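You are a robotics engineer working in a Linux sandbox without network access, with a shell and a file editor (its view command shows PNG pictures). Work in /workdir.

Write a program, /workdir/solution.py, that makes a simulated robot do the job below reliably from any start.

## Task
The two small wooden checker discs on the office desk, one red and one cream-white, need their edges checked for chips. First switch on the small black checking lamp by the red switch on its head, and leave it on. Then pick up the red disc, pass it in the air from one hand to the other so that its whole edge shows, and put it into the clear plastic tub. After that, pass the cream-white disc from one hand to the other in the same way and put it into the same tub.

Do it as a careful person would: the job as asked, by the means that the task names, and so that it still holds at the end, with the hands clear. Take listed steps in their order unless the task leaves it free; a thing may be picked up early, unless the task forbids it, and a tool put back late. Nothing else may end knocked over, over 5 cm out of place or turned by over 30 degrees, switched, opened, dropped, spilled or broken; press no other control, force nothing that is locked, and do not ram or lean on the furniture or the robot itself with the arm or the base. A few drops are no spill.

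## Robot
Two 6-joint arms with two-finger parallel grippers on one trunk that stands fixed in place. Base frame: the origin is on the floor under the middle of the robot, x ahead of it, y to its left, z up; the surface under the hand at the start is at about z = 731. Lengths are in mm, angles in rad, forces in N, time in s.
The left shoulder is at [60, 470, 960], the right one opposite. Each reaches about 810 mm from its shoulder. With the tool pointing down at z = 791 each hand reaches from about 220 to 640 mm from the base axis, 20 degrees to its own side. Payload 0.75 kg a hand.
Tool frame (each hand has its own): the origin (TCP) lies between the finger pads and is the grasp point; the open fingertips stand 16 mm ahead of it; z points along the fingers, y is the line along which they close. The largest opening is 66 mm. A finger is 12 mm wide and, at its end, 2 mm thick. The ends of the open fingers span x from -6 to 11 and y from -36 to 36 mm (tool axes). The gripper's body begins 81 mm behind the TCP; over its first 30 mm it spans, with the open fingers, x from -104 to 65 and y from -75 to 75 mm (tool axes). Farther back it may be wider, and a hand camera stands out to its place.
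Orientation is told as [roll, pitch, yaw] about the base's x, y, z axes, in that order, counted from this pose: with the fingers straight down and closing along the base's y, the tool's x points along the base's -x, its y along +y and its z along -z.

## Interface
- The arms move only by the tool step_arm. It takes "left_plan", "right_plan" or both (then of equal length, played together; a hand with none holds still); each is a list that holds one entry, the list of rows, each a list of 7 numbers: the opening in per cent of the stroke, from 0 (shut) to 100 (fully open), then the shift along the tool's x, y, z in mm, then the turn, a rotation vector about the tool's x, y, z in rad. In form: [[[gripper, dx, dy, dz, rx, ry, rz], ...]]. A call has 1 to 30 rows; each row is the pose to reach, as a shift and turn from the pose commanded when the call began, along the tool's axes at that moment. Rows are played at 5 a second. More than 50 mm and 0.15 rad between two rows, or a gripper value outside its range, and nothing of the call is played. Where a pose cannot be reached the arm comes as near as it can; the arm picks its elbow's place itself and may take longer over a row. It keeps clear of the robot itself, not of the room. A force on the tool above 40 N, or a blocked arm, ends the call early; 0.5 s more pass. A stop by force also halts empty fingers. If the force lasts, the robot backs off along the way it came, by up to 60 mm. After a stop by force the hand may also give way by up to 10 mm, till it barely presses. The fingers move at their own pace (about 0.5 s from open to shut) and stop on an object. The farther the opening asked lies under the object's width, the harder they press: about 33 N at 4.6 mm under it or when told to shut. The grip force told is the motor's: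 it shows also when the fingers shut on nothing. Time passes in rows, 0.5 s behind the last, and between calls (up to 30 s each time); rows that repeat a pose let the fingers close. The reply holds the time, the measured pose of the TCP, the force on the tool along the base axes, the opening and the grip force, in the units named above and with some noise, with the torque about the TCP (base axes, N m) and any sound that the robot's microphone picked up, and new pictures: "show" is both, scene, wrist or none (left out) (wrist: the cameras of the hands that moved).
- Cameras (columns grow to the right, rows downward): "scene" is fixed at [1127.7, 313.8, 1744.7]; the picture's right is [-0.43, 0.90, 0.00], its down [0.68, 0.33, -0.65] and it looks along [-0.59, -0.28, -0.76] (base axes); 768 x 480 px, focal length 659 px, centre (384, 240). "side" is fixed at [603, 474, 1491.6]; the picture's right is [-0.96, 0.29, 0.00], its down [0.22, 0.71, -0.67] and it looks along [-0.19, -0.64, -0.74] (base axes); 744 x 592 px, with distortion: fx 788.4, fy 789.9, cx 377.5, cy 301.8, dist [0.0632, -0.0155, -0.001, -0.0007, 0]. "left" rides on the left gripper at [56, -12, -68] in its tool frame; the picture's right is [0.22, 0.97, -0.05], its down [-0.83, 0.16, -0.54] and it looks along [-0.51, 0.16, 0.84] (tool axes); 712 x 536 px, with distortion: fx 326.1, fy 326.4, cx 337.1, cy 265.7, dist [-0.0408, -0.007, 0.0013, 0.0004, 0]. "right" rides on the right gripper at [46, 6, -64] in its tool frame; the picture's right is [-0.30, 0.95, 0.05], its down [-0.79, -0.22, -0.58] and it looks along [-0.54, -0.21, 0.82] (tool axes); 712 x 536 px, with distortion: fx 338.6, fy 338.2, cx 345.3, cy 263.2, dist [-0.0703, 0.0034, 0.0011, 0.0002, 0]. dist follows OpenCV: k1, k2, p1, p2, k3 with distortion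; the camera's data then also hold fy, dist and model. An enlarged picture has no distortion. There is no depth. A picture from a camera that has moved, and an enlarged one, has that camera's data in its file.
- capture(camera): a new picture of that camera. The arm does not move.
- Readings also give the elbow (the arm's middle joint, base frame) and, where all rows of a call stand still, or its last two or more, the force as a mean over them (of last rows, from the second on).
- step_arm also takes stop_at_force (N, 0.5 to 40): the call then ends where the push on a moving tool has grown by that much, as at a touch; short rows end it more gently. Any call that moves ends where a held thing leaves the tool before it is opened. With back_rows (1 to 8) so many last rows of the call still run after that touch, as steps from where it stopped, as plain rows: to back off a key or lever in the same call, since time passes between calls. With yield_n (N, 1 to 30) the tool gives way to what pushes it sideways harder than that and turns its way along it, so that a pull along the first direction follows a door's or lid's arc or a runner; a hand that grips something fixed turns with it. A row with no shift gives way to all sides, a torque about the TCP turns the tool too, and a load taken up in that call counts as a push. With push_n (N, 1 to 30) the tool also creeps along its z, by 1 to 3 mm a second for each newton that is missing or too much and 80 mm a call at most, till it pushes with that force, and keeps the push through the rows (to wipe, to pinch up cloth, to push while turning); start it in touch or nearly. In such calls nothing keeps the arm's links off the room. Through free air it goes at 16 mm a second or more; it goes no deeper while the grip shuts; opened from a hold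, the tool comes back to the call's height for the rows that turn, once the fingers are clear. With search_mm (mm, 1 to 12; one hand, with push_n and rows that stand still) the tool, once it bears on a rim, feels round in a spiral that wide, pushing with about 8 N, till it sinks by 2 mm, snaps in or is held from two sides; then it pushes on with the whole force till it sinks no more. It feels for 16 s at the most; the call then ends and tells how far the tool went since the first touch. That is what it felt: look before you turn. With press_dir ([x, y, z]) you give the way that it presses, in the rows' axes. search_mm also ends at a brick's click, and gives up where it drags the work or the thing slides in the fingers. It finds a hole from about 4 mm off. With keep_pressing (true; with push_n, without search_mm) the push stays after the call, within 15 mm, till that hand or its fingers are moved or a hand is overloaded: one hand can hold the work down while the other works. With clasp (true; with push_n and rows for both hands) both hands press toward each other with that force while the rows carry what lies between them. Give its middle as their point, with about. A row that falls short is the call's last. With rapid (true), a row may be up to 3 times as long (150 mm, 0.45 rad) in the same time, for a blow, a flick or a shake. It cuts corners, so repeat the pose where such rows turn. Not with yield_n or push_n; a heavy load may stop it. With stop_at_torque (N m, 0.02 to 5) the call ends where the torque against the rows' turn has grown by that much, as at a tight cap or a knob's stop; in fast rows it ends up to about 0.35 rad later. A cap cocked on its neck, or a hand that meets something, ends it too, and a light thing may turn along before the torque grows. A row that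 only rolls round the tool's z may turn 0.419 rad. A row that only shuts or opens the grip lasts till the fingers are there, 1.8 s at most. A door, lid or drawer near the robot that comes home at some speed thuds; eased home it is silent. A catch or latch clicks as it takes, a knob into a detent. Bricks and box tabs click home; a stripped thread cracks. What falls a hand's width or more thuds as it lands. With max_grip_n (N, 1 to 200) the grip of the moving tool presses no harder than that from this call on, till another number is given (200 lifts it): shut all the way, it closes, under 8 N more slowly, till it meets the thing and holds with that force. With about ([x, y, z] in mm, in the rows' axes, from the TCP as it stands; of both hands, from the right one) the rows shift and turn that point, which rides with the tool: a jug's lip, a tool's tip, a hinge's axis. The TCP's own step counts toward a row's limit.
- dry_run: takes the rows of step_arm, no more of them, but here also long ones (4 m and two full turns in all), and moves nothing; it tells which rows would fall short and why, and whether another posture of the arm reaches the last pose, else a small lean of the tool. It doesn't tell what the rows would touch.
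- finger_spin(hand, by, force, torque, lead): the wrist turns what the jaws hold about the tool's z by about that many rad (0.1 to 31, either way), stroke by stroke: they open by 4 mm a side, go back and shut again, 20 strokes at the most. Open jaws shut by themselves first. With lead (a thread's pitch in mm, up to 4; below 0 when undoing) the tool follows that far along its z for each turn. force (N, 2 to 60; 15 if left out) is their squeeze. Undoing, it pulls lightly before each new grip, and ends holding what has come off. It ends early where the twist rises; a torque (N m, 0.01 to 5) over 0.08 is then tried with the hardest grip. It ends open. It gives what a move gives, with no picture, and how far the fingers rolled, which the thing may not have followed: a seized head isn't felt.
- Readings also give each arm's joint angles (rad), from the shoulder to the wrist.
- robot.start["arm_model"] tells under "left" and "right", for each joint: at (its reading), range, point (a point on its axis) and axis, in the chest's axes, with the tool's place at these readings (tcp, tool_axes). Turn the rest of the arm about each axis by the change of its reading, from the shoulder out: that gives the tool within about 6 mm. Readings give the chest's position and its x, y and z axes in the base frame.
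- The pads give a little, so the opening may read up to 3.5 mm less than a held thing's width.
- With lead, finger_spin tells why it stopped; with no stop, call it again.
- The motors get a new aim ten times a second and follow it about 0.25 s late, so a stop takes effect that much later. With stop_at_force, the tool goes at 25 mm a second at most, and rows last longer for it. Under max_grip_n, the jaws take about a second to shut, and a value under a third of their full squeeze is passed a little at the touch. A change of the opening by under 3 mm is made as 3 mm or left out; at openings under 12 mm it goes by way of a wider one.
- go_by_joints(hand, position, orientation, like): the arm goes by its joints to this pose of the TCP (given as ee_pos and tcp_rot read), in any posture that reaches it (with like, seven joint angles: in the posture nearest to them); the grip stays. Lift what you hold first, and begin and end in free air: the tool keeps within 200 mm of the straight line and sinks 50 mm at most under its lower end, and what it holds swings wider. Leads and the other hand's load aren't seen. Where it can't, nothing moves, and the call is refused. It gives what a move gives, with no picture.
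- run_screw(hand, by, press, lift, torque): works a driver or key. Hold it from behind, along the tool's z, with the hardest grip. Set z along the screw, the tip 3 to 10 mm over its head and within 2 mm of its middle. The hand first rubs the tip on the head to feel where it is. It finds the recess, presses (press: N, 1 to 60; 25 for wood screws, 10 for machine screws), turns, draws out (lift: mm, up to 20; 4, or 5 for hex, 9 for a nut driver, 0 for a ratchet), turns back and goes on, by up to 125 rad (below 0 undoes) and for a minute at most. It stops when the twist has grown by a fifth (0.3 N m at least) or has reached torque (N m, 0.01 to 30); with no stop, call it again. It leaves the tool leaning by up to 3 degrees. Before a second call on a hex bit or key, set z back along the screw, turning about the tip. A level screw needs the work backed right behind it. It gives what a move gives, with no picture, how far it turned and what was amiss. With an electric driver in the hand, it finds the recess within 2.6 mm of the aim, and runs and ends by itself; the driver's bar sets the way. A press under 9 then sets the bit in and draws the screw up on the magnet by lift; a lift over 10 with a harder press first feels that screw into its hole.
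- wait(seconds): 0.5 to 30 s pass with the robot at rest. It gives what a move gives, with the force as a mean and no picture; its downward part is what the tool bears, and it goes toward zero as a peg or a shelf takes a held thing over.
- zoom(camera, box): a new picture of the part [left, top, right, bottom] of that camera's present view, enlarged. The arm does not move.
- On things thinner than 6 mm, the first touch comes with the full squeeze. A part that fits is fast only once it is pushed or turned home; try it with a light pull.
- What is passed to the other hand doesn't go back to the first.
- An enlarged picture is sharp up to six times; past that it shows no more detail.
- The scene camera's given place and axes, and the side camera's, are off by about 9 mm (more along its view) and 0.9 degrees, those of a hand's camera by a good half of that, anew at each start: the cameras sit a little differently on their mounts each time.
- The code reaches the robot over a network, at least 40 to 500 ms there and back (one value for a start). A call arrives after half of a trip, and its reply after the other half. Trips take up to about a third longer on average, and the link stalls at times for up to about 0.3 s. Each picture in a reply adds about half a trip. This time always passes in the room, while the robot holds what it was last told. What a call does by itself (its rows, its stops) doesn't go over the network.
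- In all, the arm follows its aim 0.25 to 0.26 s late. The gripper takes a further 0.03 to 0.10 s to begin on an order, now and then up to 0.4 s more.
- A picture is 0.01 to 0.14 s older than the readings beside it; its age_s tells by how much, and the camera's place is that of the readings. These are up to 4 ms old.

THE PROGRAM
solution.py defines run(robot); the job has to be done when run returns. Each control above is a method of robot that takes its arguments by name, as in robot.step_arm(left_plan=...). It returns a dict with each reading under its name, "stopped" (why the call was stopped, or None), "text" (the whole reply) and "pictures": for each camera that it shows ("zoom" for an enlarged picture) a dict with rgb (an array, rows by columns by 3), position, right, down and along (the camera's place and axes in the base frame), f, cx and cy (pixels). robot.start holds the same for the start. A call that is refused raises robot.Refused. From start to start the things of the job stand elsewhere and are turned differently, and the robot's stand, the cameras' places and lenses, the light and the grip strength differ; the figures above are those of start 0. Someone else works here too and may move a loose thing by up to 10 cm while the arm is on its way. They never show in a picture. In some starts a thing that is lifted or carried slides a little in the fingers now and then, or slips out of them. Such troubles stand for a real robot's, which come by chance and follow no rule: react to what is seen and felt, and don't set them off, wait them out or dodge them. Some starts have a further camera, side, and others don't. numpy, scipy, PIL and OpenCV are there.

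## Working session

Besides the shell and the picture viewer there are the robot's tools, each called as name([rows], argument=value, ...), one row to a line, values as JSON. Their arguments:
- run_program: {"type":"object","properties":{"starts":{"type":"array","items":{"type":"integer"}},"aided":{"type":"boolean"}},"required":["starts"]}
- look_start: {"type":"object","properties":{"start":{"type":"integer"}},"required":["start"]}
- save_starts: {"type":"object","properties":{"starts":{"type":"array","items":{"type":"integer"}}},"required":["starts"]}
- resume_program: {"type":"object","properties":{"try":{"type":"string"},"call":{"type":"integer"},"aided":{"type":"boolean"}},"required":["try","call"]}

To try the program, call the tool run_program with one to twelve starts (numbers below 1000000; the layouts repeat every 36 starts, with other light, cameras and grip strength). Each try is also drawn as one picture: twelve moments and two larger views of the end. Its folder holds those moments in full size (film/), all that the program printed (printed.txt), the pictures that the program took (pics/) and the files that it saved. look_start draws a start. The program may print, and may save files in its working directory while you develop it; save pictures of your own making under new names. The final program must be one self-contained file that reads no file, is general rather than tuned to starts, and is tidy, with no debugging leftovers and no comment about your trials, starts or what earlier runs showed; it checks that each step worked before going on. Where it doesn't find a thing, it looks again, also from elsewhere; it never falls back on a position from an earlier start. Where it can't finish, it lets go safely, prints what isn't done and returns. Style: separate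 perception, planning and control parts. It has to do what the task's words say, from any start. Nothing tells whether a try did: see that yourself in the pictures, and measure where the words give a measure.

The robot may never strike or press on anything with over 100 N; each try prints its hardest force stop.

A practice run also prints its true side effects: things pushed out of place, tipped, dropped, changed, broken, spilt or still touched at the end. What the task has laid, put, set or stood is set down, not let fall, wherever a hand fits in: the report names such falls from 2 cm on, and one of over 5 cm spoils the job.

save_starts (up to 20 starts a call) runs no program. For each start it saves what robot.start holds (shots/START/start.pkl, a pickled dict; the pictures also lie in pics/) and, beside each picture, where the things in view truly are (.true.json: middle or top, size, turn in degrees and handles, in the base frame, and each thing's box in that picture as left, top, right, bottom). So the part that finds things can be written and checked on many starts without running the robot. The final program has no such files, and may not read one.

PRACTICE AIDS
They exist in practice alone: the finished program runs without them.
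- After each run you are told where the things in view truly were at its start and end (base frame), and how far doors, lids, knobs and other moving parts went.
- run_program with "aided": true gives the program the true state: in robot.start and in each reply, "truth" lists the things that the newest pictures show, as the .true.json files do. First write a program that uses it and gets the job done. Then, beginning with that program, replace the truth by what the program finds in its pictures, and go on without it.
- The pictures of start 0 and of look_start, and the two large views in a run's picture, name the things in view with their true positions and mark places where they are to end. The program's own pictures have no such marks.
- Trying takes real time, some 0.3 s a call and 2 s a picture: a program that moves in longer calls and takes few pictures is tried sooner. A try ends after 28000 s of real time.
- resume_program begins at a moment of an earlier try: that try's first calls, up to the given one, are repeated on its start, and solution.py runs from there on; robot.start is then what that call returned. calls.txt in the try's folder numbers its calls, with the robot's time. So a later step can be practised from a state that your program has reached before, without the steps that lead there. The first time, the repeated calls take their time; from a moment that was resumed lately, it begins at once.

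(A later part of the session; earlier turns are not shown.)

run_program(starts=[10,11,12,13,15,16,17,18], aided=true)

```text
start 10: the program ran to its end; ended at 319 s after 116 calls; force stops 0; side effects: none; picture: runs/017_start10/film.png
truly, at the start (base frame, mm): bill lamp switch middle [589.0, -62.0, 873.0], turned to -25.0 degrees (shut -25.0, open 25.0); checker middle [437.0, -260.0, 731.0], turned 50.0 degrees; clear deli tub middle [626.0, 159.0, 761.0], turned 23.0 degrees; checker middle [467.0, -164.0, 731.0], turned -100.0 degrees
truly, at the end (base frame, mm): bill lamp switch middle [589.0, -62.0, 884.0], turned to 25.0 degrees (shut -25.0, open 25.0); checker middle [635.0, 145.0, 735.0], turned 134.0 degrees; clear deli tub middle [626.0, 159.0, 761.0], turned 23.0 degrees; checker middle [628.0, 157.0, 743.0], turned -79.0 degrees; spare knob middle [622.0, -526.0, 969.0], turned -159.0 degrees; top right spares cabinet drawer middle [568.0, -636.0, 974.0], slid to 0.0 (shut 0.0, open 125.0); rubber foot middle [554.0, -622.0, 892.0], turned -105.0 degrees; top third spares cabinet drawer middle [637.0, -569.0, 974.0], slid to 0.0 (shut 0.0, open 125.0); second right spares cabinet drawer middle [568.0, -636.0, 901.0], slid to 0.0 (shut 0.0, open 125.0); second third spares cabinet drawer middle [637.0, -569.0, 901.0], slid to 0.0 (shut 0.0, open 125.0); rubber foot middle [585.0, -653.0, 892.0], turned -167.0 degrees; third right spares cabinet drawer middle [568.0, -636.0, 828.0], slid to 0.0 (shut 0.0, open 125.0)
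truly, parts that move: bill lamp switch turns from -25 (shut) to 25 (open) degrees: -25 at the start, -25 to 25 on the way, 25 at the end; top office desk drawer slides from 0 (shut) to 525 (open) mm: 0 at the start, 0 to 0 on the way, 0 at the end; top third spares cabinet drawer slides from 0 (shut) to 125 (open) mm: 0 at the start, 0 to 0 on the way, 0 at the end; second third spares cabinet drawer slides from 0 (shut) to 125 (open) mm: 0 at the start, 0 to 0 on the way, 0 at the end; top right spares cabinet drawer slides from 0 (shut) to 125 (open) mm: 0 at the start, 0 to 0 on the way, 0 at the end; second second spares cabinet drawer slides from 0 (shut) to 125 (open) mm: 0 at the start, 0 to 0 on the way, 0 at the end; top second spares cabinet drawer slides from 0 (shut) to 125 (open) mm: 0 at the start, 0 to 0 on the way, 0 at the end; third second spares cabinet drawer slides from 0 (shut) to 125 (open) mm: 0 at the start, 0 to 0 on the way, 0 at the end
The lamp is on and both discs are in the tub.
calls 116 clock 318.8

start 11: the program ran to its end; ended at 301 s after 113 calls; force stops 0; side effects: none; picture: runs/017_start11/film.png
truly, at the start (base frame, mm): bill lamp switch middle [593.0, -34.0, 877.0], turned to -25.0 degrees (shut -25.0, open 25.0); checker middle [388.0, -67.0, 736.0], turned -126.0 degrees; clear deli tub middle [674.0, 274.0, 764.0], turned -127.0 degrees; checker middle [526.0, -177.0, 736.0], turned -113.0 degrees
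truly, at the end (base frame, mm): bill lamp switch middle [593.0, -34.0, 889.0], turned to 25.0 degrees (shut -25.0, open 25.0); checker middle [693.0, 257.0, 752.0], turned 64.0 degrees; clear deli tub middle [674.0, 274.0, 764.0], turned -127.0 degrees; checker middle [676.0, 276.0, 739.0], turned 21.0 degrees; spare knob middle [658.0, -507.0, 974.0], turned -154.0 degrees; top right spares cabinet drawer middle [626.0, -608.0, 979.0], slid to 0.0 (shut 0.0, open 125.0); rubber foot middle [611.0, -595.0, 897.0], turned -99.0 degrees; second right spares cabinet drawer middle [626.0, -608.0, 906.0], slid to 0.0 (shut 0.0, open 125.0)
truly, parts that move: bill lamp switch turns from -25 (shut) to 25 (open) degrees: -25 at the start, -25 to 25 on the way, 25 at the end; top office desk drawer slides from 0 (shut) to 525 (open) mm: 0 at the start, 0 to 0 on the way, 0 at the end; top second spares cabinet drawer slides from 0 (shut) to 125 (open) mm: 0 at the start, 0 to 0 on the way, 0 at the end; top left spares cabinet drawer slides from 0 (shut) to 125 (open) mm: 0 at the start, 0 to 0 on the way, 0 at the end; second second spares cabinet drawer slides from 0 (shut) to 125 (open) mm: 0 at the start, 0 to 0 on the way, 0 at the end; second left spares cabinet drawer slides from 0 (shut) to 125 (open) mm: 0 at the start, 0 to 0 on the way, 0 at the end; top third spares cabinet drawer slides from 0 (shut) to 125 (open) mm: 0 at the start, 0 to 0 on the way, 0 at the end; second third spares cabinet drawer slides from 0 (shut) to 125 (open) mm: 0 at the start, 0 to 0 on the way, 0 at the end
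The lamp is on and both discs are in the tub.
calls 113 clock 301.1

start 12: the program ran to its end; ended at 340 s after 132 calls; force stops 0; side effects: none; picture: runs/017_start12/film.png
truly, at the start (base frame, mm): bill lamp switch middle [622.0, -62.0, 878.0], turned to -25.0 degrees (shut -25.0, open 25.0); checker middle [402.0, -52.0, 737.0], turned 143.0 degrees; clear deli tub middle [640.0, 168.0, 767.0], turned -158.0 degrees; checker middle [408.0, -180.0, 737.0], turned 34.0 degrees
truly, at the end (base frame, mm): bill lamp switch middle [622.0, -62.0, 890.0], turned to 25.0 degrees (shut -25.0, open 25.0); checker middle [656.0, 164.0, 741.0], turned 43.0 degrees; clear deli tub middle [640.0, 168.0, 767.0], turned -158.0 degrees; checker middle [408.0, -180.0, 737.0], turned 34.0 degrees; top right spares cabinet drawer middle [593.0, -636.0, 980.0], slid to 0.0 (shut 0.0, open 125.0); rubber foot middle [579.0, -622.0, 898.0], turned -106.0 degrees; second right spares cabinet drawer middle [593.0, -636.0, 907.0], slid to 0.0 (shut 0.0, open 125.0); top third spares cabinet drawer middle [663.0, -570.0, 980.0], slid to 0.0 (shut 0.0, open 125.0)
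truly, parts that move: bill lamp switch turns from -25 (shut) to 25 (open) degrees: -25 at the start, -25 to 25 on the way, 25 at the end; top office desk drawer slides from 0 (shut) to 525 (open) mm: 0 at the start, 0 to 0 on the way, 0 at the end; third second spares cabinet drawer slides from 0 (shut) to 125 (open) mm: 0 at the start, 0 to 0 on the way, 0 at the end; top right spares cabinet drawer slides from 0 (shut) to 125 (open) mm: 0 at the start, 0 to 0 on the way, 0 at the end; second right spares cabinet drawer slides from 0 (shut) to 125 (open) mm: 0 at the start, 0 to 0 on the way, 0 at the end; top third spares cabinet drawer slides from 0 (shut) to 125 (open) mm: 0 at the start, 0 to 0 on the way, 0 at the end; desk phone nine key slides from 0 (shut) to 2 (open) mm: -0 at the start, -0 to -0 on the way, -0 at the end; desk phone zero key slides from 0 (shut) to 2 (open) mm: -0 at the start, -0 to -0 on the way, -0 at the end
While passing the white disc over and into the tub: the right arm did not get where it was sent
While passing the white disc over and into the tub: the right arm did not get where it was sent
While passing the white disc over and into the tub: the right arm did not get where it was sent
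Not done: passing the white disc over and into the tub
calls 132 clock 339.7

start 13: the program ran to its end; ended at 542 s after 278 calls; force stops 0; side effects: none; picture: runs/017_start13/film.png
truly, at the start (base frame, mm): bill lamp switch middle [621.0, -71.0, 885.0], turned to -25.0 degrees (shut -25.0, open 25.0); checker middle [298.0, -127.0, 744.0], turned -86.0 degrees; clear deli tub middle [673.0, 173.0, 773.0], turned -132.0 degrees; checker middle [562.0, -206.0, 744.0], turned -44.0 degrees; top office desk drawer middle [421.0, -318.0, 609.0], slid to 0.0 (shut 0.0, open 525.0)
truly, at the end (base frame, mm): bill lamp switch middle [621.0, -71.0, 897.0], turned to 25.0 degrees (shut -25.0, open 25.0); checker middle [298.0, -127.0, 744.0], turned -86.0 degrees; clear deli tub middle [673.0, 173.0, 773.0], turned -132.0 degrees; checker middle [562.0, -206.0, 744.0], turned -44.0 degrees; top right spares cabinet drawer middle [589.0, -645.0, 987.0], slid to 0.0 (shut 0.0, open 125.0); rubber foot middle [576.0, -630.0, 905.0], turned -106.0 degrees; second right spares cabinet drawer middle [589.0, -645.0, 914.0], slid to 0.0 (shut 0.0, open 125.0); top third spares cabinet drawer middle [660.0, -579.0, 987.0], slid to 0.0 (shut 0.0, open 125.0)
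truly, parts that move: bill lamp switch turns from -25 (shut) to 25 (open) degrees: -25 at the start, -25 to 25 on the way, 25 at the end; top office desk drawer slides from 0 (shut) to 525 (open) mm: 0 at the start, 0 to 0 on the way, 0 at the end; top second spares cabinet drawer slides from 0 (shut) to 125 (open) mm: 0 at the start, 0 to 0 on the way, 0 at the end; second second spares cabinet drawer slides from 0 (shut) to 125 (open) mm: 0 at the start, 0 to 0 on the way, 0 at the end; second third spares cabinet drawer slides from 0 (shut) to 125 (open) mm: 0 at the start, 0 to 0 on the way, 0 at the end; top left spares cabinet drawer slides from 0 (shut) to 125 (open) mm: 0 at the start, 0 to 0 on the way, 0 at the end; second left spares cabinet drawer slides from 0 (shut) to 125 (open) mm: 0 at the start, 0 to 0 on the way, 0 at the end; third second spares cabinet drawer slides from 0 (shut) to 125 (open) mm: 0 at the start, 0 to 0 on the way, 0 at the end
While passing the red disc over and into the tub: cannot get over the red disc
While passing the red disc over and into the tub: cannot get over the red disc
While passing the red disc over and into the tub: cannot get over the red disc
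Not done: passing the red disc over and into the tub; passing the white disc over and into the tub
calls 278 clock 541.5

start 15: the program ran to its end; ended at 274 s after 126 calls; force stops 3, the hardest at 40 N; side effects: none; picture: runs/017_start15/film.png
truly, at the start (base frame, mm): bill lamp switch middle [625.0, -92.0, 872.0], turned to -25.0 degrees (shut -25.0, open 25.0); checker middle [455.0, -237.0, 730.0], turned -42.0 degrees; clear deli tub middle [710.0, 204.0, 760.0], turned 150.0 degrees; checker middle [410.0, -107.0, 730.0], turned -162.0 degrees
truly, at the end (base frame, mm): bill lamp switch middle [625.0, -92.0, 884.0], turned to 25.0 degrees (shut -25.0, open 25.0); checker middle [711.0, 187.0, 747.0], turned -22.0 degrees; clear deli tub middle [710.0, 204.0, 760.0], turned 150.0 degrees; checker middle [728.0, 220.0, 747.0], turned 162.0 degrees; spare knob middle [638.0, -562.0, 969.0], turned 173.0 degrees; top right spares cabinet drawer middle [586.0, -666.0, 974.0], slid to 0.0 (shut 0.0, open 125.0); rubber foot middle [572.0, -651.0, 892.0], turned -107.0 degrees; top third spares cabinet drawer middle [657.0, -600.0, 974.0], slid to 0.0 (shut 0.0, open 125.0); second right spares cabinet drawer middle [586.0, -666.0, 901.0], slid to 0.0 (shut 0.0, open 125.0)
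truly, parts that move: bill lamp switch turns from -25 (shut) to 25 (open) degrees: -25 at the start, -25 to 25 on the way, 25 at the end; top office desk drawer slides from 0 (shut) to 525 (open) mm: 0 at the start, 0 to 0 on the way, 0 at the end; top second spares cabinet drawer slides from 0 (shut) to 125 (open) mm: 0 at the start, 0 to 0 on the way, 0 at the end; second second spares cabinet drawer slides from 0 (shut) to 125 (open) mm: 0 at the start, 0 to 0 on the way, 0 at the end; top left spares cabinet drawer slides from 0 (shut) to 125 (open) mm: 0 at the start, 0 to 0 on the way, 0 at the end; top third spares cabinet drawer slides from 0 (shut) to 125 (open) mm: 0 at the start, 0 to 0 on the way, 0 at the end; second left spares cabinet drawer slides from 0 (shut) to 125 (open) mm: 0 at the start, 0 to 0 on the way, 0 at the end; second third spares cabinet drawer slides from 0 (shut) to 125 (open) mm: 0 at the start, 0 to 0 on the way, 0 at the end
The lamp is on and both discs are in the tub.
calls 126 clock 273.7

start 16: the program ran to its end; ended at 345 s after 137 calls; force stops 5, the hardest at 40 N; side effects: none; picture: runs/017_start16/film.png
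truly, at the start (base frame, mm): bill lamp switch middle [601.0, -78.0, 875.0], turned to -25.0 degrees (shut -25.0, open 25.0); checker middle [386.0, -306.0, 734.0], turned -131.0 degrees; clear deli tub middle [721.0, 231.0, 763.0], turned 145.0 degrees; checker middle [482.0, -110.0, 734.0], turned -142.0 degrees
truly, at the end (base frame, mm): bill lamp switch middle [601.0, -78.0, 887.0], turned to 25.0 degrees (shut -25.0, open 25.0); checker middle [729.0, 255.0, 738.0], turned -169.0 degrees; clear deli tub middle [719.0, 234.0, 763.0], turned 143.0 degrees; checker middle [711.0, 235.0, 748.0], turned -22.0 degrees; spare knob middle [579.0, -565.0, 972.0], turned -168.0 degrees; top right spares cabinet drawer middle [550.0, -651.0, 977.0], slid to 0.0 (shut 0.0, open 125.0); rubber foot middle [536.0, -636.0, 895.0], turned -108.0 degrees; top third spares cabinet drawer middle [623.0, -587.0, 977.0], slid to 0.0 (shut 0.0, open 125.0); second right spares cabinet drawer middle [550.0, -651.0, 904.0], slid to 0.0 (shut 0.0, open 125.0); second third spares cabinet drawer middle [623.0, -587.0, 904.0], slid to 0.0 (shut 0.0, open 125.0); rubber foot middle [565.0, -668.0, 895.0], turned -170.0 degrees; third right spares cabinet drawer middle [550.0, -651.0, 831.0], slid to 0.0 (shut 0.0, open 125.0)
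truly, parts that move: bill lamp switch turns from -25 (shut) to 25 (open) degrees: -25 at the start, -25 to 25 on the way, 25 at the end; top office desk drawer slides from 0 (shut) to 525 (open) mm: 0 at the start, 0 to 0 on the way, 0 at the end; second second spares cabinet drawer slides from 0 (shut) to 125 (open) mm: 0 at the start, 0 to 0 on the way, 0 at the end; second third spares cabinet drawer slides from 0 (shut) to 125 (open) mm: 0 at the start, 0 to 0 on the way, 0 at the end; top second spares cabinet drawer slides from 0 (shut) to 125 (open) mm: 0 at the start, 0 to 0 on the way, 0 at the end; top third spares cabinet drawer slides from 0 (shut) to 125 (open) mm: 0 at the start, 0 to 0 on the way, 0 at the end; third second spares cabinet drawer slides from 0 (shut) to 125 (open) mm: 0 at the start, 0 to 0 on the way, 0 at the end; third third spares cabinet drawer slides from 0 (shut) to 125 (open) mm: 0 at the start, 0 to 0 on the way, 0 at the end
The lamp is on and both discs are in the tub.
calls 137 clock 344.8

start 17: the program ran to its end; ended at 298 s after 135 calls; force stops 4, the hardest at 40 N; side effects: none; picture: runs/017_start17/film.png
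truly, at the start (base frame, mm): bill lamp switch middle [608.0, -64.0, 875.0], turned to -25.0 degrees (shut -25.0, open 25.0); checker middle [296.0, -287.0, 734.0], turned -33.0 degrees; clear deli tub middle [693.0, 229.0, 762.0], turned -146.0 degrees; checker middle [349.0, -106.0, 734.0], turned 85.0 degrees
truly, at the end (base frame, mm): bill lamp switch middle [608.0, -64.0, 887.0], turned to 25.0 degrees (shut -25.0, open 25.0); checker middle [717.0, 221.0, 751.0], turned 42.0 degrees; clear deli tub middle [693.0, 229.0, 762.0], turned -146.0 degrees; checker middle [704.0, 249.0, 751.0], turned 161.0 degrees; spare knob middle [637.0, -526.0, 972.0], turned -174.0 degrees; top right spares cabinet drawer middle [580.0, -639.0, 977.0], slid to 0.0 (shut 0.0, open 125.0); rubber foot middle [566.0, -624.0, 895.0], turned -105.0 degrees; top third spares cabinet drawer middle [651.0, -572.0, 977.0], slid to 0.0 (shut 0.0, open 125.0); second right spares cabinet drawer middle [580.0, -639.0, 904.0], slid to 0.0 (shut 0.0, open 125.0); second third spares cabinet drawer middle [651.0, -572.0, 904.0], slid to 0.0 (shut 0.0, open 125.0)
truly, parts that move: bill lamp switch turns from -25 (shut) to 25 (open) degrees: -25 at the start, -25 to 25 on the way, 25 at the end; top office desk drawer slides from 0 (shut) to 525 (open) mm: 0 at the start, 0 to 0 on the way, 0 at the end; top third spares cabinet drawer slides from 0 (shut) to 125 (open) mm: 0 at the start, 0 to 0 on the way, 0 at the end; top second spares cabinet drawer slides from 0 (shut) to 125 (open) mm: 0 at the start, 0 to 0 on the way, 0 at the end; second third spares cabinet drawer slides from 0 (shut) to 125 (open) mm: 0 at the start, 0 to 0 on the way, 0 at the end; second second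 spares cabinet drawer slides from 0 (shut) to 125 (open) mm: 0 at the start, 0 to 0 on the way, 0 at the end; top right spares cabinet drawer slides from 0 (shut) to 125 (open) mm: 0 at the start, 0 to 0 on the way, 0 at the end; second right spares cabinet drawer slides from 0 (shut) to 125 (open) mm: 0 at the start, 0 to 0 on the way, 0 at the end
The lamp is on and both discs are in the tub.
calls 135 clock 298.2

start 18: the program ran to its end; ended at 328 s after 127 calls; force stops 0; side effects: none; picture: runs/017_start18/film.png
truly, at the start (base frame, mm): bill lamp switch middle [518.0, 299.0, 879.0], turned to -25.0 degrees (shut -25.0, open 25.0); checker middle [358.0, 4.0, 738.0], turned -170.0 degrees; clear deli tub middle [398.0, 606.0, 767.0], turned -111.0 degrees; checker middle [558.0, 109.0, 738.0], turned 38.0 degrees; desk phone zero key middle [574.0, 583.0, 772.0], slid to -0.0 (shut 0.0, open 2.0)
truly, at the end (base frame, mm): bill lamp switch middle [518.0, 299.0, 891.0], turned to 25.0 degrees (shut -25.0, open 25.0); checker middle [411.0, 615.0, 742.0], turned 65.0 degrees; clear deli tub middle [400.0, 608.0, 767.0], turned -111.0 degrees; checker middle [424.0, 588.0, 754.0], turned -122.0 degrees
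truly, parts that move: bill lamp switch turns from -25 (shut) to 25 (open) degrees: -25 at the start, -25 to 25 on the way, 25 at the end; desk phone zero key slides from 0 (shut) to 2 (open) mm: -0 at the start, -0 to -0 on the way, -0 at the end; top office desk drawer slides from 0 (shut) to 525 (open) mm: 0 at the start, 0 to 0 on the way, 0 at the end; top right spares cabinet drawer slides from 0 (shut) to 125 (open) mm: 0 at the start, 0 to 0 on the way, 0 at the end; second right spares cabinet drawer slides from 0 (shut) to 125 (open) mm: 0 at the start, 0 to 0 on the way, 0 at the end; top third spares cabinet drawer slides from 0 (shut) to 125 (open) mm: 0 at the start, 0 to 0 on the way, 0 at the end; second third spares cabinet drawer slides from 0 (shut) to 125 (open) mm: 0 at the start, 0 to 0 on the way, 0 at the end; third right spares cabinet drawer slides from 0 (shut) to 125 (open) mm: 0 at the start, 0 to 0 on the way, 0 at the end
The lamp is on and both discs are in the tub.
calls 127 clock 328.2
```

```bash
cd /workdir && wc -l dev/p*.py && cat dev/p0_geometry.py dev/p3_planning.py
```

```text
  356 dev/p0_geometry.py
  341 dev/p1_vision.py
  275 dev/p2_things.py
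  340 dev/p3_planning.py
  307 dev/p4_control.py
  379 dev/p5_job.py
 1998 total
"""Switch on the checking lamp, then pass each checker disc from hand to hand and put it into the tub.

The parts, in order: geometry, models, perception, planning, control and the job itself.
Lengths are in mm and angles in rad.
"""
import itertools
from collections import namedtuple
from contextlib import suppress
from functools import partial

import cv2
import numpy as np
from scipy.ndimage import map_coordinates
from scipy.optimize import differential_evolution
from scipy.spatial import ConvexHull
from scipy.spatial.distance import cdist
from scipy.spatial.transform import Rotation


class StepFailed(Exception):
    """A step of the job did not work."""


# ======================================================================================
# Geometry
# ======================================================================================

UP = np.array([0.0, 0.0, 1.0])


def unit(v):
    return v / (np.linalg.norm(v, axis=-1, keepdims=True) + 1e-12)


def heading(v):
    return np.arctan2(v[1], v[0])


def level(v):
    return np.array([v[0], v[1], 0.0])


def turn(rotation_vector):
    return cv2.Rodrigues(np.asarray(rotation_vector, float))[0]


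def turn_vector(axes):
    return Rotation.from_matrix(axes).as_rotvec()


def about_y(angle):
    c, s = np.cos(angle), np.sin(angle)
    return np.array([[c, 0, s], [0, 1, 0], [-s, 0, c]])


def about_z(angle):
    c, s = np.cos(angle), np.sin(angle)
    return np.array([[c, -s, 0], [s, c, 0], [0, 0, 1]])


def ring(radius, z, count=32):
    angles = np.arange(count) * 2 * np.pi / count
    return np.c_[radius * np.cos(angles), radius * np.sin(angles), np.full(count, z)]


def corners(x, y, z):
    return np.array(list(itertools.product(x, y, z)), float)


class Pose:
    """A position and the three axes (as columns) of a frame."""

    def __init__(self, position, axes=np.eye(3)):
        self.position = np.asarray(position, float)
        self.axes = axes

    def __matmul__(self, other):
        return Pose(self.place(other.position), self.axes @ other.axes)

    def inverse(self):
        return Pose(-self.position @ self.axes, self.axes.T)

    def place(self, local_points):
        return np.asarray(local_points) @ self.axes.T + self.position

    def local(self, points):
        return (np.asarray(points) - self.position) @ self.axes

    def shifted(self, shift):
        return Pose(self.position + shift, self.axes)

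    def toward(self, other, share):
        """The pose that lies this share of the way to the other one."""
        axes = self.axes @ turn(share * turn_vector(self.axes.T @ other.axes))
        return Pose(self.position + share * (other.position - self.position), axes)


class Convex:
    """A convex body, as the planes that bound it."""

    def __init__(self, points):
        planes = np.unique(ConvexHull(points).equations.round(6), axis=0)
        self.normals, self.offsets = planes[:, :3], planes[:, 3]

    def hides(self, eye, points):
        """Which of the points lie in or behind the body, seen from the eye."""
        outside = self.normals @ eye + self.offsets
        rate = (points - eye) @ self.normals.T + 1e-9
        crossing = -outside / rate
        enter = np.where(rate < 0, crossing, 0).max(axis=1)
        leave = np.where(rate > 0, crossing, 1).min(axis=1)
        return np.maximum(enter, 0) < np.minimum(leave, 1)


def box_distance(points, x, y, z):
    low, high = np.array([x, y, z], float).T
    beyond = np.maximum(low - points, points - high)
    return np.linalg.norm(np.maximum(beyond, 0), axis=-1) + np.minimum(beyond.max(axis=-1), 0)


class Block:
    """A box with these extents along the axes of a frame."""

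    def __init__(self, x, y, z, pose=Pose(np.zeros(3))):
        self.extent, self.pose = (x, y, z), pose

    def points(self):
        return self.pose.place(corners(*self.extent))

    def distance(self, points):
        return box_distance(self.pose.local(points), *self.extent)


class Spheres:
    """A body that a set of spheres covers."""

    def __init__(self, centres, radii):
        self.centres, self.radii = centres, radii

    def distance(self, points):
        return (cdist(points, self.centres) - self.radii).min(axis=1)


def robust_fit(residuals, guess, prior, spread, widths):
    """Least squares with a Gaussian prior; at each step, residuals beyond that width count less."""
    x = np.array(guess, float)
    spread = np.asarray(spread, float)
    for width in widths:
        r = residuals(x)
        slopes = np.array([(residuals(x + step) - r) * 1e3 for step in np.diag(spread * 1e-3)])
        weighted = slopes / (1 + (r / width) ** 2)
        x -= spread * np.linalg.solve(weighted @ slopes.T + np.eye(len(x)), weighted @ r + (x - prior) / spread)
    return x


# ======================================================================================
# Models of the robot and of the things
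# ======================================================================================

COLOURS = ("red", "white")
HANDS = ("left", "right")
OTHER = {"left": "right", "right": "left"}
SHOULDER = {"left": np.array([59.9, 470.0, 960.0]), "right": np.array([59.9, -470.0, 960.0])}
MIRROR = {"left": np.array([-1, 1, 1, -1, 1, -1]), "right": np.ones(6)}
UPPER_ARM = np.array([59.55, 0.0, 300.0])
FOREARM = 300.0
WRIST_TO_TCP = 199.8
STRAIGHT_ELBOW = np.arctan2(UPPER_ARM[0], UPPER_ARM[2])
JOINT_MIN = np.array([-2.9, -1.6, STRAIGHT_ELBOW + 0.22, -2.95, -1.75, -2.95])
JOINT_MAX = np.array([2.9, 1.21, 2.9, 2.95, 2.1, 2.95])
POINTING_DOWN = np.diag([-1.0, 1.0, -1.0])
FULL_GAP = 66.0
FINGERTIP = np.array([3.2, 0.0, 15.6])
TIP_HALF_WIDTH = 4.75
NOMINAL_DESK_Z = 731.0
TRUNK = (Block((-250, 185), (-600, 600), (700, 835)),
         Spheres(corners([60], (-470, 470), (850, 890, 960)), np.tile([100, 90, 65], 2)))


def arm_links(hand, joints):
    """Elbow, wrist and tool pose of the ideal arm."""
    q = joints * MIRROR[hand]
    waist = about_z(q[0])
    elbow = SHOULDER[hand] + waist @ about_y(q[1]) @ UPPER_ARM
    forearm = waist @ about_y(q[1] + q[2])
    wrist = elbow + forearm[:, 2] * FOREARM
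    axes = forearm @ about_z(q[3]) @ about_y(q[4]) @ about_z(q[5])
    return elbow, wrist, Pose(wrist + axes[:, 2] * WRIST_TO_TCP, axes)


def ideal_tool(hand, joints):
    return arm_links(hand, joints)[2]


def allowed(joints, slack=0.0):
    """Whether the joints are in their ranges and the wrist is well away from the waist's axis."""
    wrist_reach = (about_y(joints[1]) @ UPPER_ARM)[0] + FOREARM * np.sin(joints[1] + joints[2])
    return (joints > JOINT_MIN - slack).all() and (joints < JOINT_MAX + slack).all() and wrist_reach > 150 - 600 * slack


def ideal_joints(hand, tool):
    """The ideal arm's postures (elbow up, wrist either way) for a tool pose; none if out of reach."""
    wrist = tool.place([0, 0, -WRIST_TO_TCP]) - SHOULDER[hand]
    span, upper = np.linalg.norm(wrist), np.linalg.norm(UPPER_ARM)
    if not 100 < span < upper + FOREARM:
        return []
    waist = heading(wrist)
    shoulder = (np.arctan2(np.hypot(wrist[0], wrist[1]), wrist[2]) - STRAIGHT_ELBOW
                - np.arccos((upper ** 2 + span ** 2 - FOREARM ** 2) / (2 * upper * span)))
    elbow = STRAIGHT_ELBOW + np.arccos((span ** 2 - upper ** 2 - FOREARM ** 2) / (2 * upper * FOREARM))
    m = (about_z(waist) @ about_y(shoulder + elbow)).T @ tool.axes
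    bend = np.arccos(np.clip(m[2, 2], -1, 1))
    return [MIRROR[hand] * [waist, shoulder, elbow, np.arctan2(s * m[1, 2], s * m[0, 2]),
                            s * bend, np.arctan2(s * m[2, 1], -s * m[2, 0])] for s in (1, -1)]


def tool_axes(azimuth, tilt, roll=0.0):
    """Fingers tilted from straight down toward the azimuth; without roll the camera is underneath."""
    return about_z(azimuth) @ about_y(np.pi - tilt) @ about_z(roll)


def tool_with_tip_at(point, axes):
    return Pose(point - axes @ FINGERTIP, axes)


def finger_section(gap, side, depth):
    """A finger's corners at this depth behind its tip: inner and outer on the camera's side, then opposite."""
    near = FINGERTIP[0] + TIP_HALF_WIDTH + 0.2 * depth + 0.6 * np.clip(depth - 42, 0, 20)
    far = FINGERTIP[0] - TIP_HALF_WIDTH - 0.362 * depth
    inner = gap / 2 - 0.3 + 0.099 * depth
    outer = gap / 2 + 2.2 + 0.437 * min(depth, 55)
    z = FINGERTIP[2] - depth
    return np.array([[x, side * y, z] for x in (near, far) for y in (inner, outer)])


def finger_bodies(tool, gap):
    return [Convex(tool.place(np.vstack([finger_section(gap, side, depth) for depth in depths])))
            for side in (1, -1) for depths in ((0, 42), (42, 62, 95))]


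class Disc:
    """A checker; its frame lies in its middle, with z along its axis."""

    RADIUS = 16.3
    THICKNESS = 9.0

    def __init__(self, colour, pose, radius=RADIUS):
        self.colour, self.pose, self.radius = colour, pose, radius
        self.position, self.normal = pose.position, pose.axes[:, 2]

    def at(self, pose):
        return Disc(self.colour, pose, self.radius)

    def points(self, count=32):
        return self.pose.place(np.vstack([ring(self.radius, side * self.THICKNESS / 2, count) for side in (1, -1)]))

    def distance(self, points):
        p = self.pose.local(points)
        flat = np.c_[np.hypot(p[:, 0], p[:, 1]), np.zeros(len(p)), p[:, 2]]
        return box_distance(flat, (-self.radius, self.radius), (-99, 99), (-self.THICKNESS / 2, self.THICKNESS / 2))


class Tub:
    """The tub, a hollow cone; its position is the middle of its foot."""

    def __init__(self, position, scale=1.02):
        self.position, self.scale = np.asarray(position, float), scale
        self.rim_radius, self.foot_radius, self.height = 51.8 * scale, 42.0 * scale, 65.8 * scale
        self.floor_z = self.position[2] + 4.5

    def rim(self, count=48):
        return self.position + ring(self.rim_radius, self.height, count)

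    def foot(self, count=48):
        return self.position + ring(self.foot_radius, 0.0, count)

    def contains(self, point):
        return np.linalg.norm(level(point - self.position)) < self.foot_radius

    def distance(self, points):
        """Distance from the wall."""
        p = points - self.position
        section = np.c_[np.hypot(p[:, 0], p[:, 1]) - self.foot_radius + 1.5, p[:, 2]]
        wall = np.array([self.rim_radius - self.foot_radius, self.height])
        share = np.clip(section @ wall / (wall @ wall), 0, 1)
        return np.linalg.norm(section - share[:, None] * wall, axis=1) - 1.5


class Lamp:
    """The checking lamp; its frame lies in the switch's pivot, with x out of the head's face and z up."""

    PIVOT_HEIGHT = 152.0
    BASE = ((-75, 92), (-164, 28), (-152, -133))
    BACK = ((-75, -55), (-164, 28), (-152, 0))
    HEAD = ((-75, 0), (-164, 28), (-24, 18))
    LEVER = ((5.0, 29.0), (-7.0, 7.0), (-3.5, 3.5))
    OFF, ON = np.radians(-25), np.radians(25)

    def __init__(self, pivot, facing, lever_angle=OFF):
        self.pose = Pose(pivot, about_z(facing))
        self.position, self.facing, self.lever_angle = self.pose.position, facing, lever_angle
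        self.parts = [Block(*extent, self.pose) for extent in (self.BASE, self.BACK, self.HEAD)]
        self.lever = Block(*self.LEVER, self.pose @ Pose(np.zeros(3), about_y(-lever_angle)))

    def lever_points(self):
        """The lever's red part, a box with rounded edges."""
        box = corners(*self.LEVER)
        inward = 1.2 * np.sign(box.mean(axis=0) - box)
        return self.lever.pose.place(np.vstack([box + inward * (1 - axis) for axis in np.eye(3)]))

    def distance(self, points):
        return np.min([block.distance(points) for block in (*self.parts, self.lever)], axis=0)


class Level:
    """All that lies below a height."""

    def __init__(self, z):
        self.z = z

    def distance(self, points):
        return points[:, 2] - self.z


class ArmModel:
    """Where a tool and its camera truly are at given joint readings.

    The errors are the joints' offsets, a shift of the whole arm, and a shift and a turn of the camera on its mount.
    """

    SPREAD = np.r_[0.025, 0.01, 0.012, 0.04, 0.04, 0.045, 18, 10, 8, 5, 4, 6, 0.006, 0.006, 0.006]

    def __init__(self, hand, given_mount, errors=np.zeros(15)):
        self.hand, self.given_mount, self.errors = hand, given_mount, errors
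        self.offsets, self.shift = errors[:6], errors[6:9]
        self.mount = Pose(given_mount.position + errors[9:12], turn(errors[12:]) @ given_mount.axes)

    def with_errors(self, errors):
        return ArmModel(self.hand, self.given_mount, errors)

    def links(self, joints):
        elbow, wrist, tool = arm_links(self.hand, joints + self.offsets)
        return elbow + self.shift, wrist + self.shift, tool.shifted(self.shift)

    def tool(self, joints):
        return self.links(joints)[2]

    def camera(self, joints):
        return self.tool(joints) @ self.mount

    def joints(self, tool, near=np.zeros(6)):
        """The readings that put the tool there, nearest to the given ones; None if out of reach."""
        postures = [q - self.offsets for q in ideal_joints(self.hand, tool.shifted(-self.shift))]
        return min(filter(allowed, postures), key=lambda q: np.abs(q - near).sum(), default=None)


# ======================================================================================
# Planning: free ways
# ======================================================================================

def finger_points(gap):
    sections = np.array([finger_section(gap, side, depth) for side in (1, -1) for depth in np.linspace(0, 95, 24)])
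    return np.vstack([sections.reshape(-1, 3), sections[:, 1::2].mean(axis=1)])


def hand_spheres(model, gap, load=None):
    """Spheres that cover a hand and the disc it holds, in the tool's frame."""
    parts = [(finger_points(gap), 0), ([model.mount.position], 16),
             (corners((-14, 14), np.linspace(-60, 60, 7), [-96]), 21),
             ([(-80, 0, -125), (-45, 0, -130)], 30), (corners([0], [0], (-130, -165, -200)), 36)]
    if load:
        parts.append((load.points(16), 0))
    return Spheres(np.vstack([centres for centres, _ in parts]),
                   np.concatenate([np.full(len(centres), radius) for centres, radius in parts]))


def bearing(hand, point):
    return heading(point - SHOULDER[hand])


def strain(joints):
    """A cost that grows as the joints near their limits, most of all for a stretched elbow."""
    room = np.minimum(joints - JOINT_MIN, JOINT_MAX - joints)
    return float(np.clip(1 - room / [0.2, 0.1, 0.5, 1.2, 0.2, 0.8], 0, 1) @ [1, 1, 3, 1, 1, 1])


class Workspace:
    """One arm among the obstacles it has to keep clear of; only its fingers may go down to the height support_z."""

    MARGIN = 30.0

    def __init__(self, model, gap, obstacles, load=None, support_z=-np.inf):
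        self.model, self.hand, self.obstacles, self.support_z = model, model.hand, obstacles, support_z
< truncated lines 402-413 >
...self.body(joints)
        over_support = (body.centres[:, 2] - body.radii)[body.radii > 0].min() - self.support_z
        return min(over_support, *((obstacle.distance(body.centres) - body.radii).min() for obstacle in self.obstacles))

    def with_tip_at(self, joints, point):
        """The posture with the same wrist joints that has the fingertips there, or as near as it can."""
        joints = joints.copy()
        for _ in range(12):
            tip = self.tip(joints)
            if np.linalg.norm(point - tip) < 0.1:
                break
            slopes = np.array([self.tip(joints + 1e-4 * step) - tip for step in np.eye(6)[:3]]) * 1e4
            change = np.linalg.solve(slopes @ slopes.T + 30 * np.eye(3), slopes @ (point - tip))
            joints[:3] += change / max(1, np.abs(change).max() / 0.3)
            joints[2] = max(joints[2], JOINT_MIN[2] - 0.05)
        return joints

    def line(self, start, goal):
        """Postures that lead the fingertips straight from one posture to another; None if that can't be done."""
        first, last = self.tip(start), self.tip(goal)
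        count = 2 + int(max(np.linalg.norm(last - first) / 15, np.abs(goal - start).max() / 0.12))
        points = np.linspace(first, last, count)
        path = np.array([self.with_tip_at(*step) for step in zip(np.linspace(start, goal, count), points)])
        on_line = all(np.linalg.norm(self.tip(joints) - point) < 3 for joints, point in zip(path, points))
        return list(path) if on_line and all(allowed(joints, 0.05) for joints in path[1:]) else None

    @staticmethod
    def swing(start, goal):
        """Postures that turn each joint evenly from one posture to another."""
        return list(np.linspace(start, goal, 2 + int(np.abs(goal - start).max() / 0.05)))

    def route(self, start, goal, lowest=0.0):
        """A free path between two postures that travels no lower than the given height."""
        ends = (self.tip(start), self.tip(goal))
        base = max(lowest, min(end[2] for end in ends))
        best, best_lack = None, self.MARGIN - 5
        for rise, draw_in in itertools.product((0, 35, 70, 130, 200, 270), (0, 50, 130, 250)):
            stops = [self.with_tip_at(joints, self._above(end, base + rise, draw_in))
                     for joints, end in zip((start, goal), ends)]
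            if all(allowed(stop, 0.05) or (stop == start).all() for stop in stops):
                legs = [self.line(*leg) or self.swing(*leg) for leg in zip([start, *stops], [*stops, goal])]
                path = [start] + [joints for leg in legs for joints in leg[1:]]
                lack = self._lack_of_room(path)
                if lack <= 0:
                    return path
                if lack < best_lack - 2:
                    best, best_lack = path, lack
        if best is None:
            raise StepFailed(f"no free way for the {self.hand} hand")
        return best

    def _above(self, point, height, draw_in):
        outward = level(point - SHOULDER[self.hand])
        draw_in = np.clip(np.linalg.norm(outward) - 280, 0, draw_in)
        return point - draw_in * unit(outward) + UP * max(0, height - point[2])

    def _lack_of_room(self, path):
        """By how much the path falls short of the margin, which near its ends is only what those have."""
        room = np.array([self.clearance(joints) for joints in path])
        gone = np.r_[0, np.linalg.norm(np.diff([self.tip(joints) for joints in path], axis=0), axis=1).cumsum()]
        if room.min() < min(room[0] - 2, room[-1] - 2, 5):
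            return np.inf
        wanted = np.minimum(self.MARGIN, np.minimum(room[0] + 0.15 * gone, room[-1] + 0.15 * (gone[-1] - gone)) - 3)
        return (wanted - room).max()


# ======================================================================================
# Planning: postures for each step
# ======================================================================================

def cheapest(options):
    """The plan of the cheapest (cost, plan) pair; None if there is none."""
    return min(options, key=lambda option: option[0], default=(0, None))[1]


def crowding(room, wanted):
    """A cost for having less room than wanted."""
    return 10 * max(0.0, 1 - room / wanted) ** 2


def chain(model, tools, near=np.zeros(6)):
    """Postures for these tool poses, each close to the one before; None if there are none such."""
    postures = []
    for tool in tools:
        near = model.joints(tool, near)
        if near is None or (postures and np.abs(near - postures[-1]).max() > 1.2):
            return None
        postures.append(near)
    return postures


def parked_posture(model):
    inward = -0.45 * np.sign(SHOULDER[model.hand][1])
    tip = SHOULDER[model.hand] + about_z(inward) @ [245, 0, 70]
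    return model.joints(tool_with_tip_at(tip, tool_axes(inward, 0.3)))


Viewpoint = namedtuple("Viewpoint", "back side height roll aim", defaults=(0.0, 0.3))


def viewing_posture(space, target, viewpoint):
    """A posture in which the hand's camera sees the target past the fingers, close to the wished viewpoint.

    That tells how far the camera stands back toward the shoulder, aside and above, how it is rolled about
    its line of sight, and the angle between that line and the fingers.
    """
    radial = about_z(bearing(space.hand, target))
    for higher, farther in itertools.product((0, 50, 100, 150), (0, 30, -60, *range(60, 600, 40))):
        eye = target + radial @ [-viewpoint.back - farther, viewpoint.side, viewpoint.height + higher]
        sight = unit(target - eye)
        under = unit(np.cross(radial[:, 1], sight))
        axes = np.c_[under, np.cross(sight, under), sight] @ about_z(viewpoint.roll) @ about_y(viewpoint.aim)
        joints = space.model.joints(Pose(eye - axes @ space.model.mount.position, axes))
        if joints is not None and strain(joints) < 2 and space.clearance(joints) > space.MARGIN:
            return joints
    return None


Flip = namedtuple("Flip", "hand axes postures")


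def flip_tools(lamp, axes):
    """Tool poses to flip the lever with shut fingers: standing off, under the lever, and having raised it."""
    fingers = finger_points(0.0)
    tool = tool_with_tip_at(lamp.lever.pose.place([24, 0, -3.5]) + 6 * unit(level(axes[:, 2])), axes)

    def beneath(angle, room):
        lever = Lamp(lamp.position, lamp.facing, angle).lever
        rises = np.arange(-30, 45, 0.5)
        return tool.shifted(UP * next((rise for rise in rises
                                       if lever.distance(tool.place(fingers) + UP * rise).min() < room), 0))

    under = beneath(Lamp.OFF, 7.0)
    return [under.shifted(-55 * axes[:, 2]), under, beneath(Lamp.ON, 0.5)]


def plan_flip(spaces, lamp):
    """Which hand flips the lever, and from which side."""
    options = []
    for swing, tilt in itertools.product(np.radians(np.arange(-75, 76, 15)), np.radians([88, 80, 72, 64])):
        axes = tool_axes(lamp.facing + np.pi + swing, tilt)
        tools = flip_tools(lamp, axes)
        for space in spaces:
            postures = chain(space.model, tools)
            if postures:
                room = min(space.clearance(joints) for joints in postures)
                cost = strain(postures[1]) + crowding(room, 14) + abs(swing) + 4 * abs(tilt - np.radians(88))
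                if room > 5:
                    options.append((cost, Flip(space.hand, axes, postures)))
    return cheapest(options)


def grasp_gap(disc):
    return 2 * disc.radius + 18


def grasp_tools(disc, axes, depth=4.0):
    """Tool poses over and round a disc; the fingertips' lowest corners end this far below its middle."""
    rise = TIP_HALF_WIDTH * abs(axes[2, 0]) - depth
    tool = tool_with_tip_at(disc.position + rise * UP + 4 * level(axes[:, 2]), axes)
    return [tool.shifted(-40 * axes[:, 2]), tool]


def plan_grasp(space, disc, near):
    """Postures over and round a disc, to take it by its edge across a level diameter; None if the hand can't."""
    outward = bearing(space.hand, disc.position)
    if abs(disc.normal[2]) > 0.98:
        swings = np.radians(np.arange(-165, 166, 15))
    else:
        swings = [heading(side * disc.normal @ about_z(outward)) for side in (1, -1)]
    options = []
    for swing, tilt in itertools.product(swings, np.radians(np.arange(10, 46, 5))):
        postures = chain(space.model, grasp_tools(disc, tool_axes(outward + swing, tilt)))
        if postures:
            room = min(space.clearance(joints) for joints in postures)
            cost = (strain(postures[1]) + crowding(room, 20) + abs(swing) + 4 * abs(tilt - np.radians(30))
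                    + 0.2 * np.abs(postures[0] - near).sum())
            if room > 2:
                options.append((cost, postures))
    return cheapest(options)


def plan_shove(space, disc, near, toward):
    """Postures that shove a disc toward a point with one open finger: over it, round it, along, and off it."""
    way = level(toward - disc.position)
    options = []
    for slant, side, tilt, length in itertools.product(np.radians(np.arange(-75, 76, 15)), (1, -1),
                                                       np.radians([0, 15, 30, 42]), (100, 60, 35)):
        shift = about_z(slant) @ unit(way) * min(length, np.linalg.norm(way) + 9)
        axes = tool_axes(heading(shift) + side * np.pi / 2, tilt)
        over, around = grasp_tools(disc, axes, 2.5)
        along = [around.shifted(share * shift) for share in np.linspace(0, 1, 5)]
        postures = chain(space.model, [over, *along, over.shifted(shift - 6 * unit(shift))])
        if postures:
            room = min(space.clearance(joints) for joints in postures)
            cost = (max(map(strain, postures)) + crowding(room, 20) + abs(tilt - 0.4) - shift @ unit(way) / 25
                    + 0.2 * np.abs(postures[0] - near).sum())
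            if room > 3:
                options.append((cost, postures))
    return cheapest(options)


Handover = namedtuple("Handover", "giving taking side")
PINCH_GAP = 36.0


def pinch_tools(giving_tool, load, side, standoffs):
    """Poses, this far back, from which the other hand pinches the faces of the disc that this tool holds."""
    inward = unit(np.cross(load.normal, [0, 1, 0]))
    axes = np.c_[np.cross(side * load.normal, inward), side * load.normal, inward]
    return [giving_tool @ tool_with_tip_at(load.position - (2.5 + back) * inward, axes) for back in standoffs]


def plan_handover(giver, taker, load, above):
    """Where and how the hands meet, as near as can be to the given point."""
    across = heading(SHOULDER[taker.hand] - SHOULDER[giver.hand])
    places = corners(np.arange(300, 601, 30), np.arange(-270, 271, 30), [above[2]])
    options = []
    for place in sorted(places, key=lambda p: np.linalg.norm(p - above)):
        detour = np.linalg.norm(place - above) / 40
        if options and detour > min(cost for cost, _ in options):
            break
        for swing, tilt, side in itertools.product((0, 0.3, -0.3, 0.6, -0.6), np.radians([45, 60, 75]), (1, -1)):
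            axes = tool_axes(across + swing, tilt)
            tool = Pose(place - axes @ load.position, axes)
            giving, taking = giver.model.joints(tool), chain(taker.model, pinch_tools(tool, load, side, (75, 0)))
            if giving is not None and taking:
                room = min(giver.clearance(giving), *(taker.clearance(joints) for joints in taking))
                cost = detour + strain(giving) + strain(taking[1]) + crowding(room, 40) + abs(tilt - np.radians(60))
                if room > 15:
                    options.append((cost + 0.5 * abs(swing), Handover(giving, taking[0], side)))
    return cheapest(options)


def grip_width(load):
    """How wide a held disc is between the fingers."""
    return Disc.THICKNESS if abs(load.normal[1]) > 0.7 else 2 * load.radius


def release_gap(load):
    return grip_width(load) + 8


def lowered_tool(load, axes, place, z):
    """The tool pose that holds the disc over the place, with its lowest point at this height."""
    return Pose(level(place - axes @ load.position) + (z - (load.points(16) @ axes[2]).min()) * UP, axes)


def plan_release(space, tub, contents, load):
    """Tool poses over the tub and in it that set the held disc down as low as can be; None if the hand can't.

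    The elbow is bent alike in both. From the first the camera sees the tub; in the second the disc leans,
    and the fingers leave along its faces, so that it tends to end lying flat.
    """
    azimuth, hand = bearing(space.hand, tub.position), space.hand_spheres
    shoulder = SHOULDER[space.hand] + space.model.shift

    def way_in(swing, tilt, roll, outward, aside, drop, lean):
        place = tub.position + about_z(azimuth) @ [outward, aside, 0]
        inside = lowered_tool(load, tool_axes(azimuth + swing, tilt, roll), place, tub.floor_z + drop)
        over = lowered_tool(load, tool_axes(azimuth + swing, tilt - lean, roll), place, tub.rim()[0, 2] + 14)
        low, high = (tool.place([0, 0, -WRIST_TO_TCP]) - shoulder for tool in (inside, over))
        return [over.shifted(unit(level(low)) * np.sqrt(max(low @ low - high[2] ** 2, 0)) - level(high)), inside]

    def cost(values):
        postures = chain(space.model, way_in(*values))
        if postures is None:
            return 1000 - 100 * values[1]
        tools = [space.model.tool(joints) for joints in np.linspace(*postures, 6)]
        passing = np.array([tool.place(hand.centres) for tool in tools])
        wall = (tub.distance(passing.reshape(-1, 3)).reshape(6, -1) - hand.radii).min()
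        beside = min((other.distance(passing[-1]).min() for other in contents), default=np.inf)
        normal, way_out = tools[-1].axes @ load.normal, unit(tools[-2].position - tools[-1].position)
        stays_on_edge = max(0.0, 1 - abs(normal[2]) / 0.42, min(1.0, np.sign(normal[2]) * normal @ way_out / 0.35))
        off_view = np.arccos(unit(space.model.camera(postures[0]).local(tub.position + tub.height * UP))[2])
        drop = values[5]
        return (drop / 6 + (drop / 11) ** 2 + 2.6 * stays_on_edge + 10 * max(0.0, off_view - 0.6)
                + 2 * crowding(wall, 6) + crowding(beside, 4) + crowding(min(map(space.clearance, postures)), 15)
                + 0.3 * max(map(strain, postures)) + np.ptp(postures, axis=0).max())

    bounds = [(-0.6, 0.6), (0, 1.1), (-2.9, 2.9), (-25, 28), (-25, 25), (2.5, 36), (-0.15, 0.45)]
    best = differential_evolution(cost, bounds, popsize=10, maxiter=70, tol=0, seed=0, polish=False)
    return way_in(*best.x) if best.fun < 35 else None


def plan_set_down(space, load, place):
    """Postures over and at a place on the desk that lay the held disc down there; None if the hand can't."""
    axes = tool_axes(bearing(space.hand, place), np.radians(30), abs(load.normal[1]))
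    tool = lowered_tool(load, axes, place, place[2] + 4)
    return chain(space.model, [tool.shifted(-50 * axes[:, 2]), tool])
```

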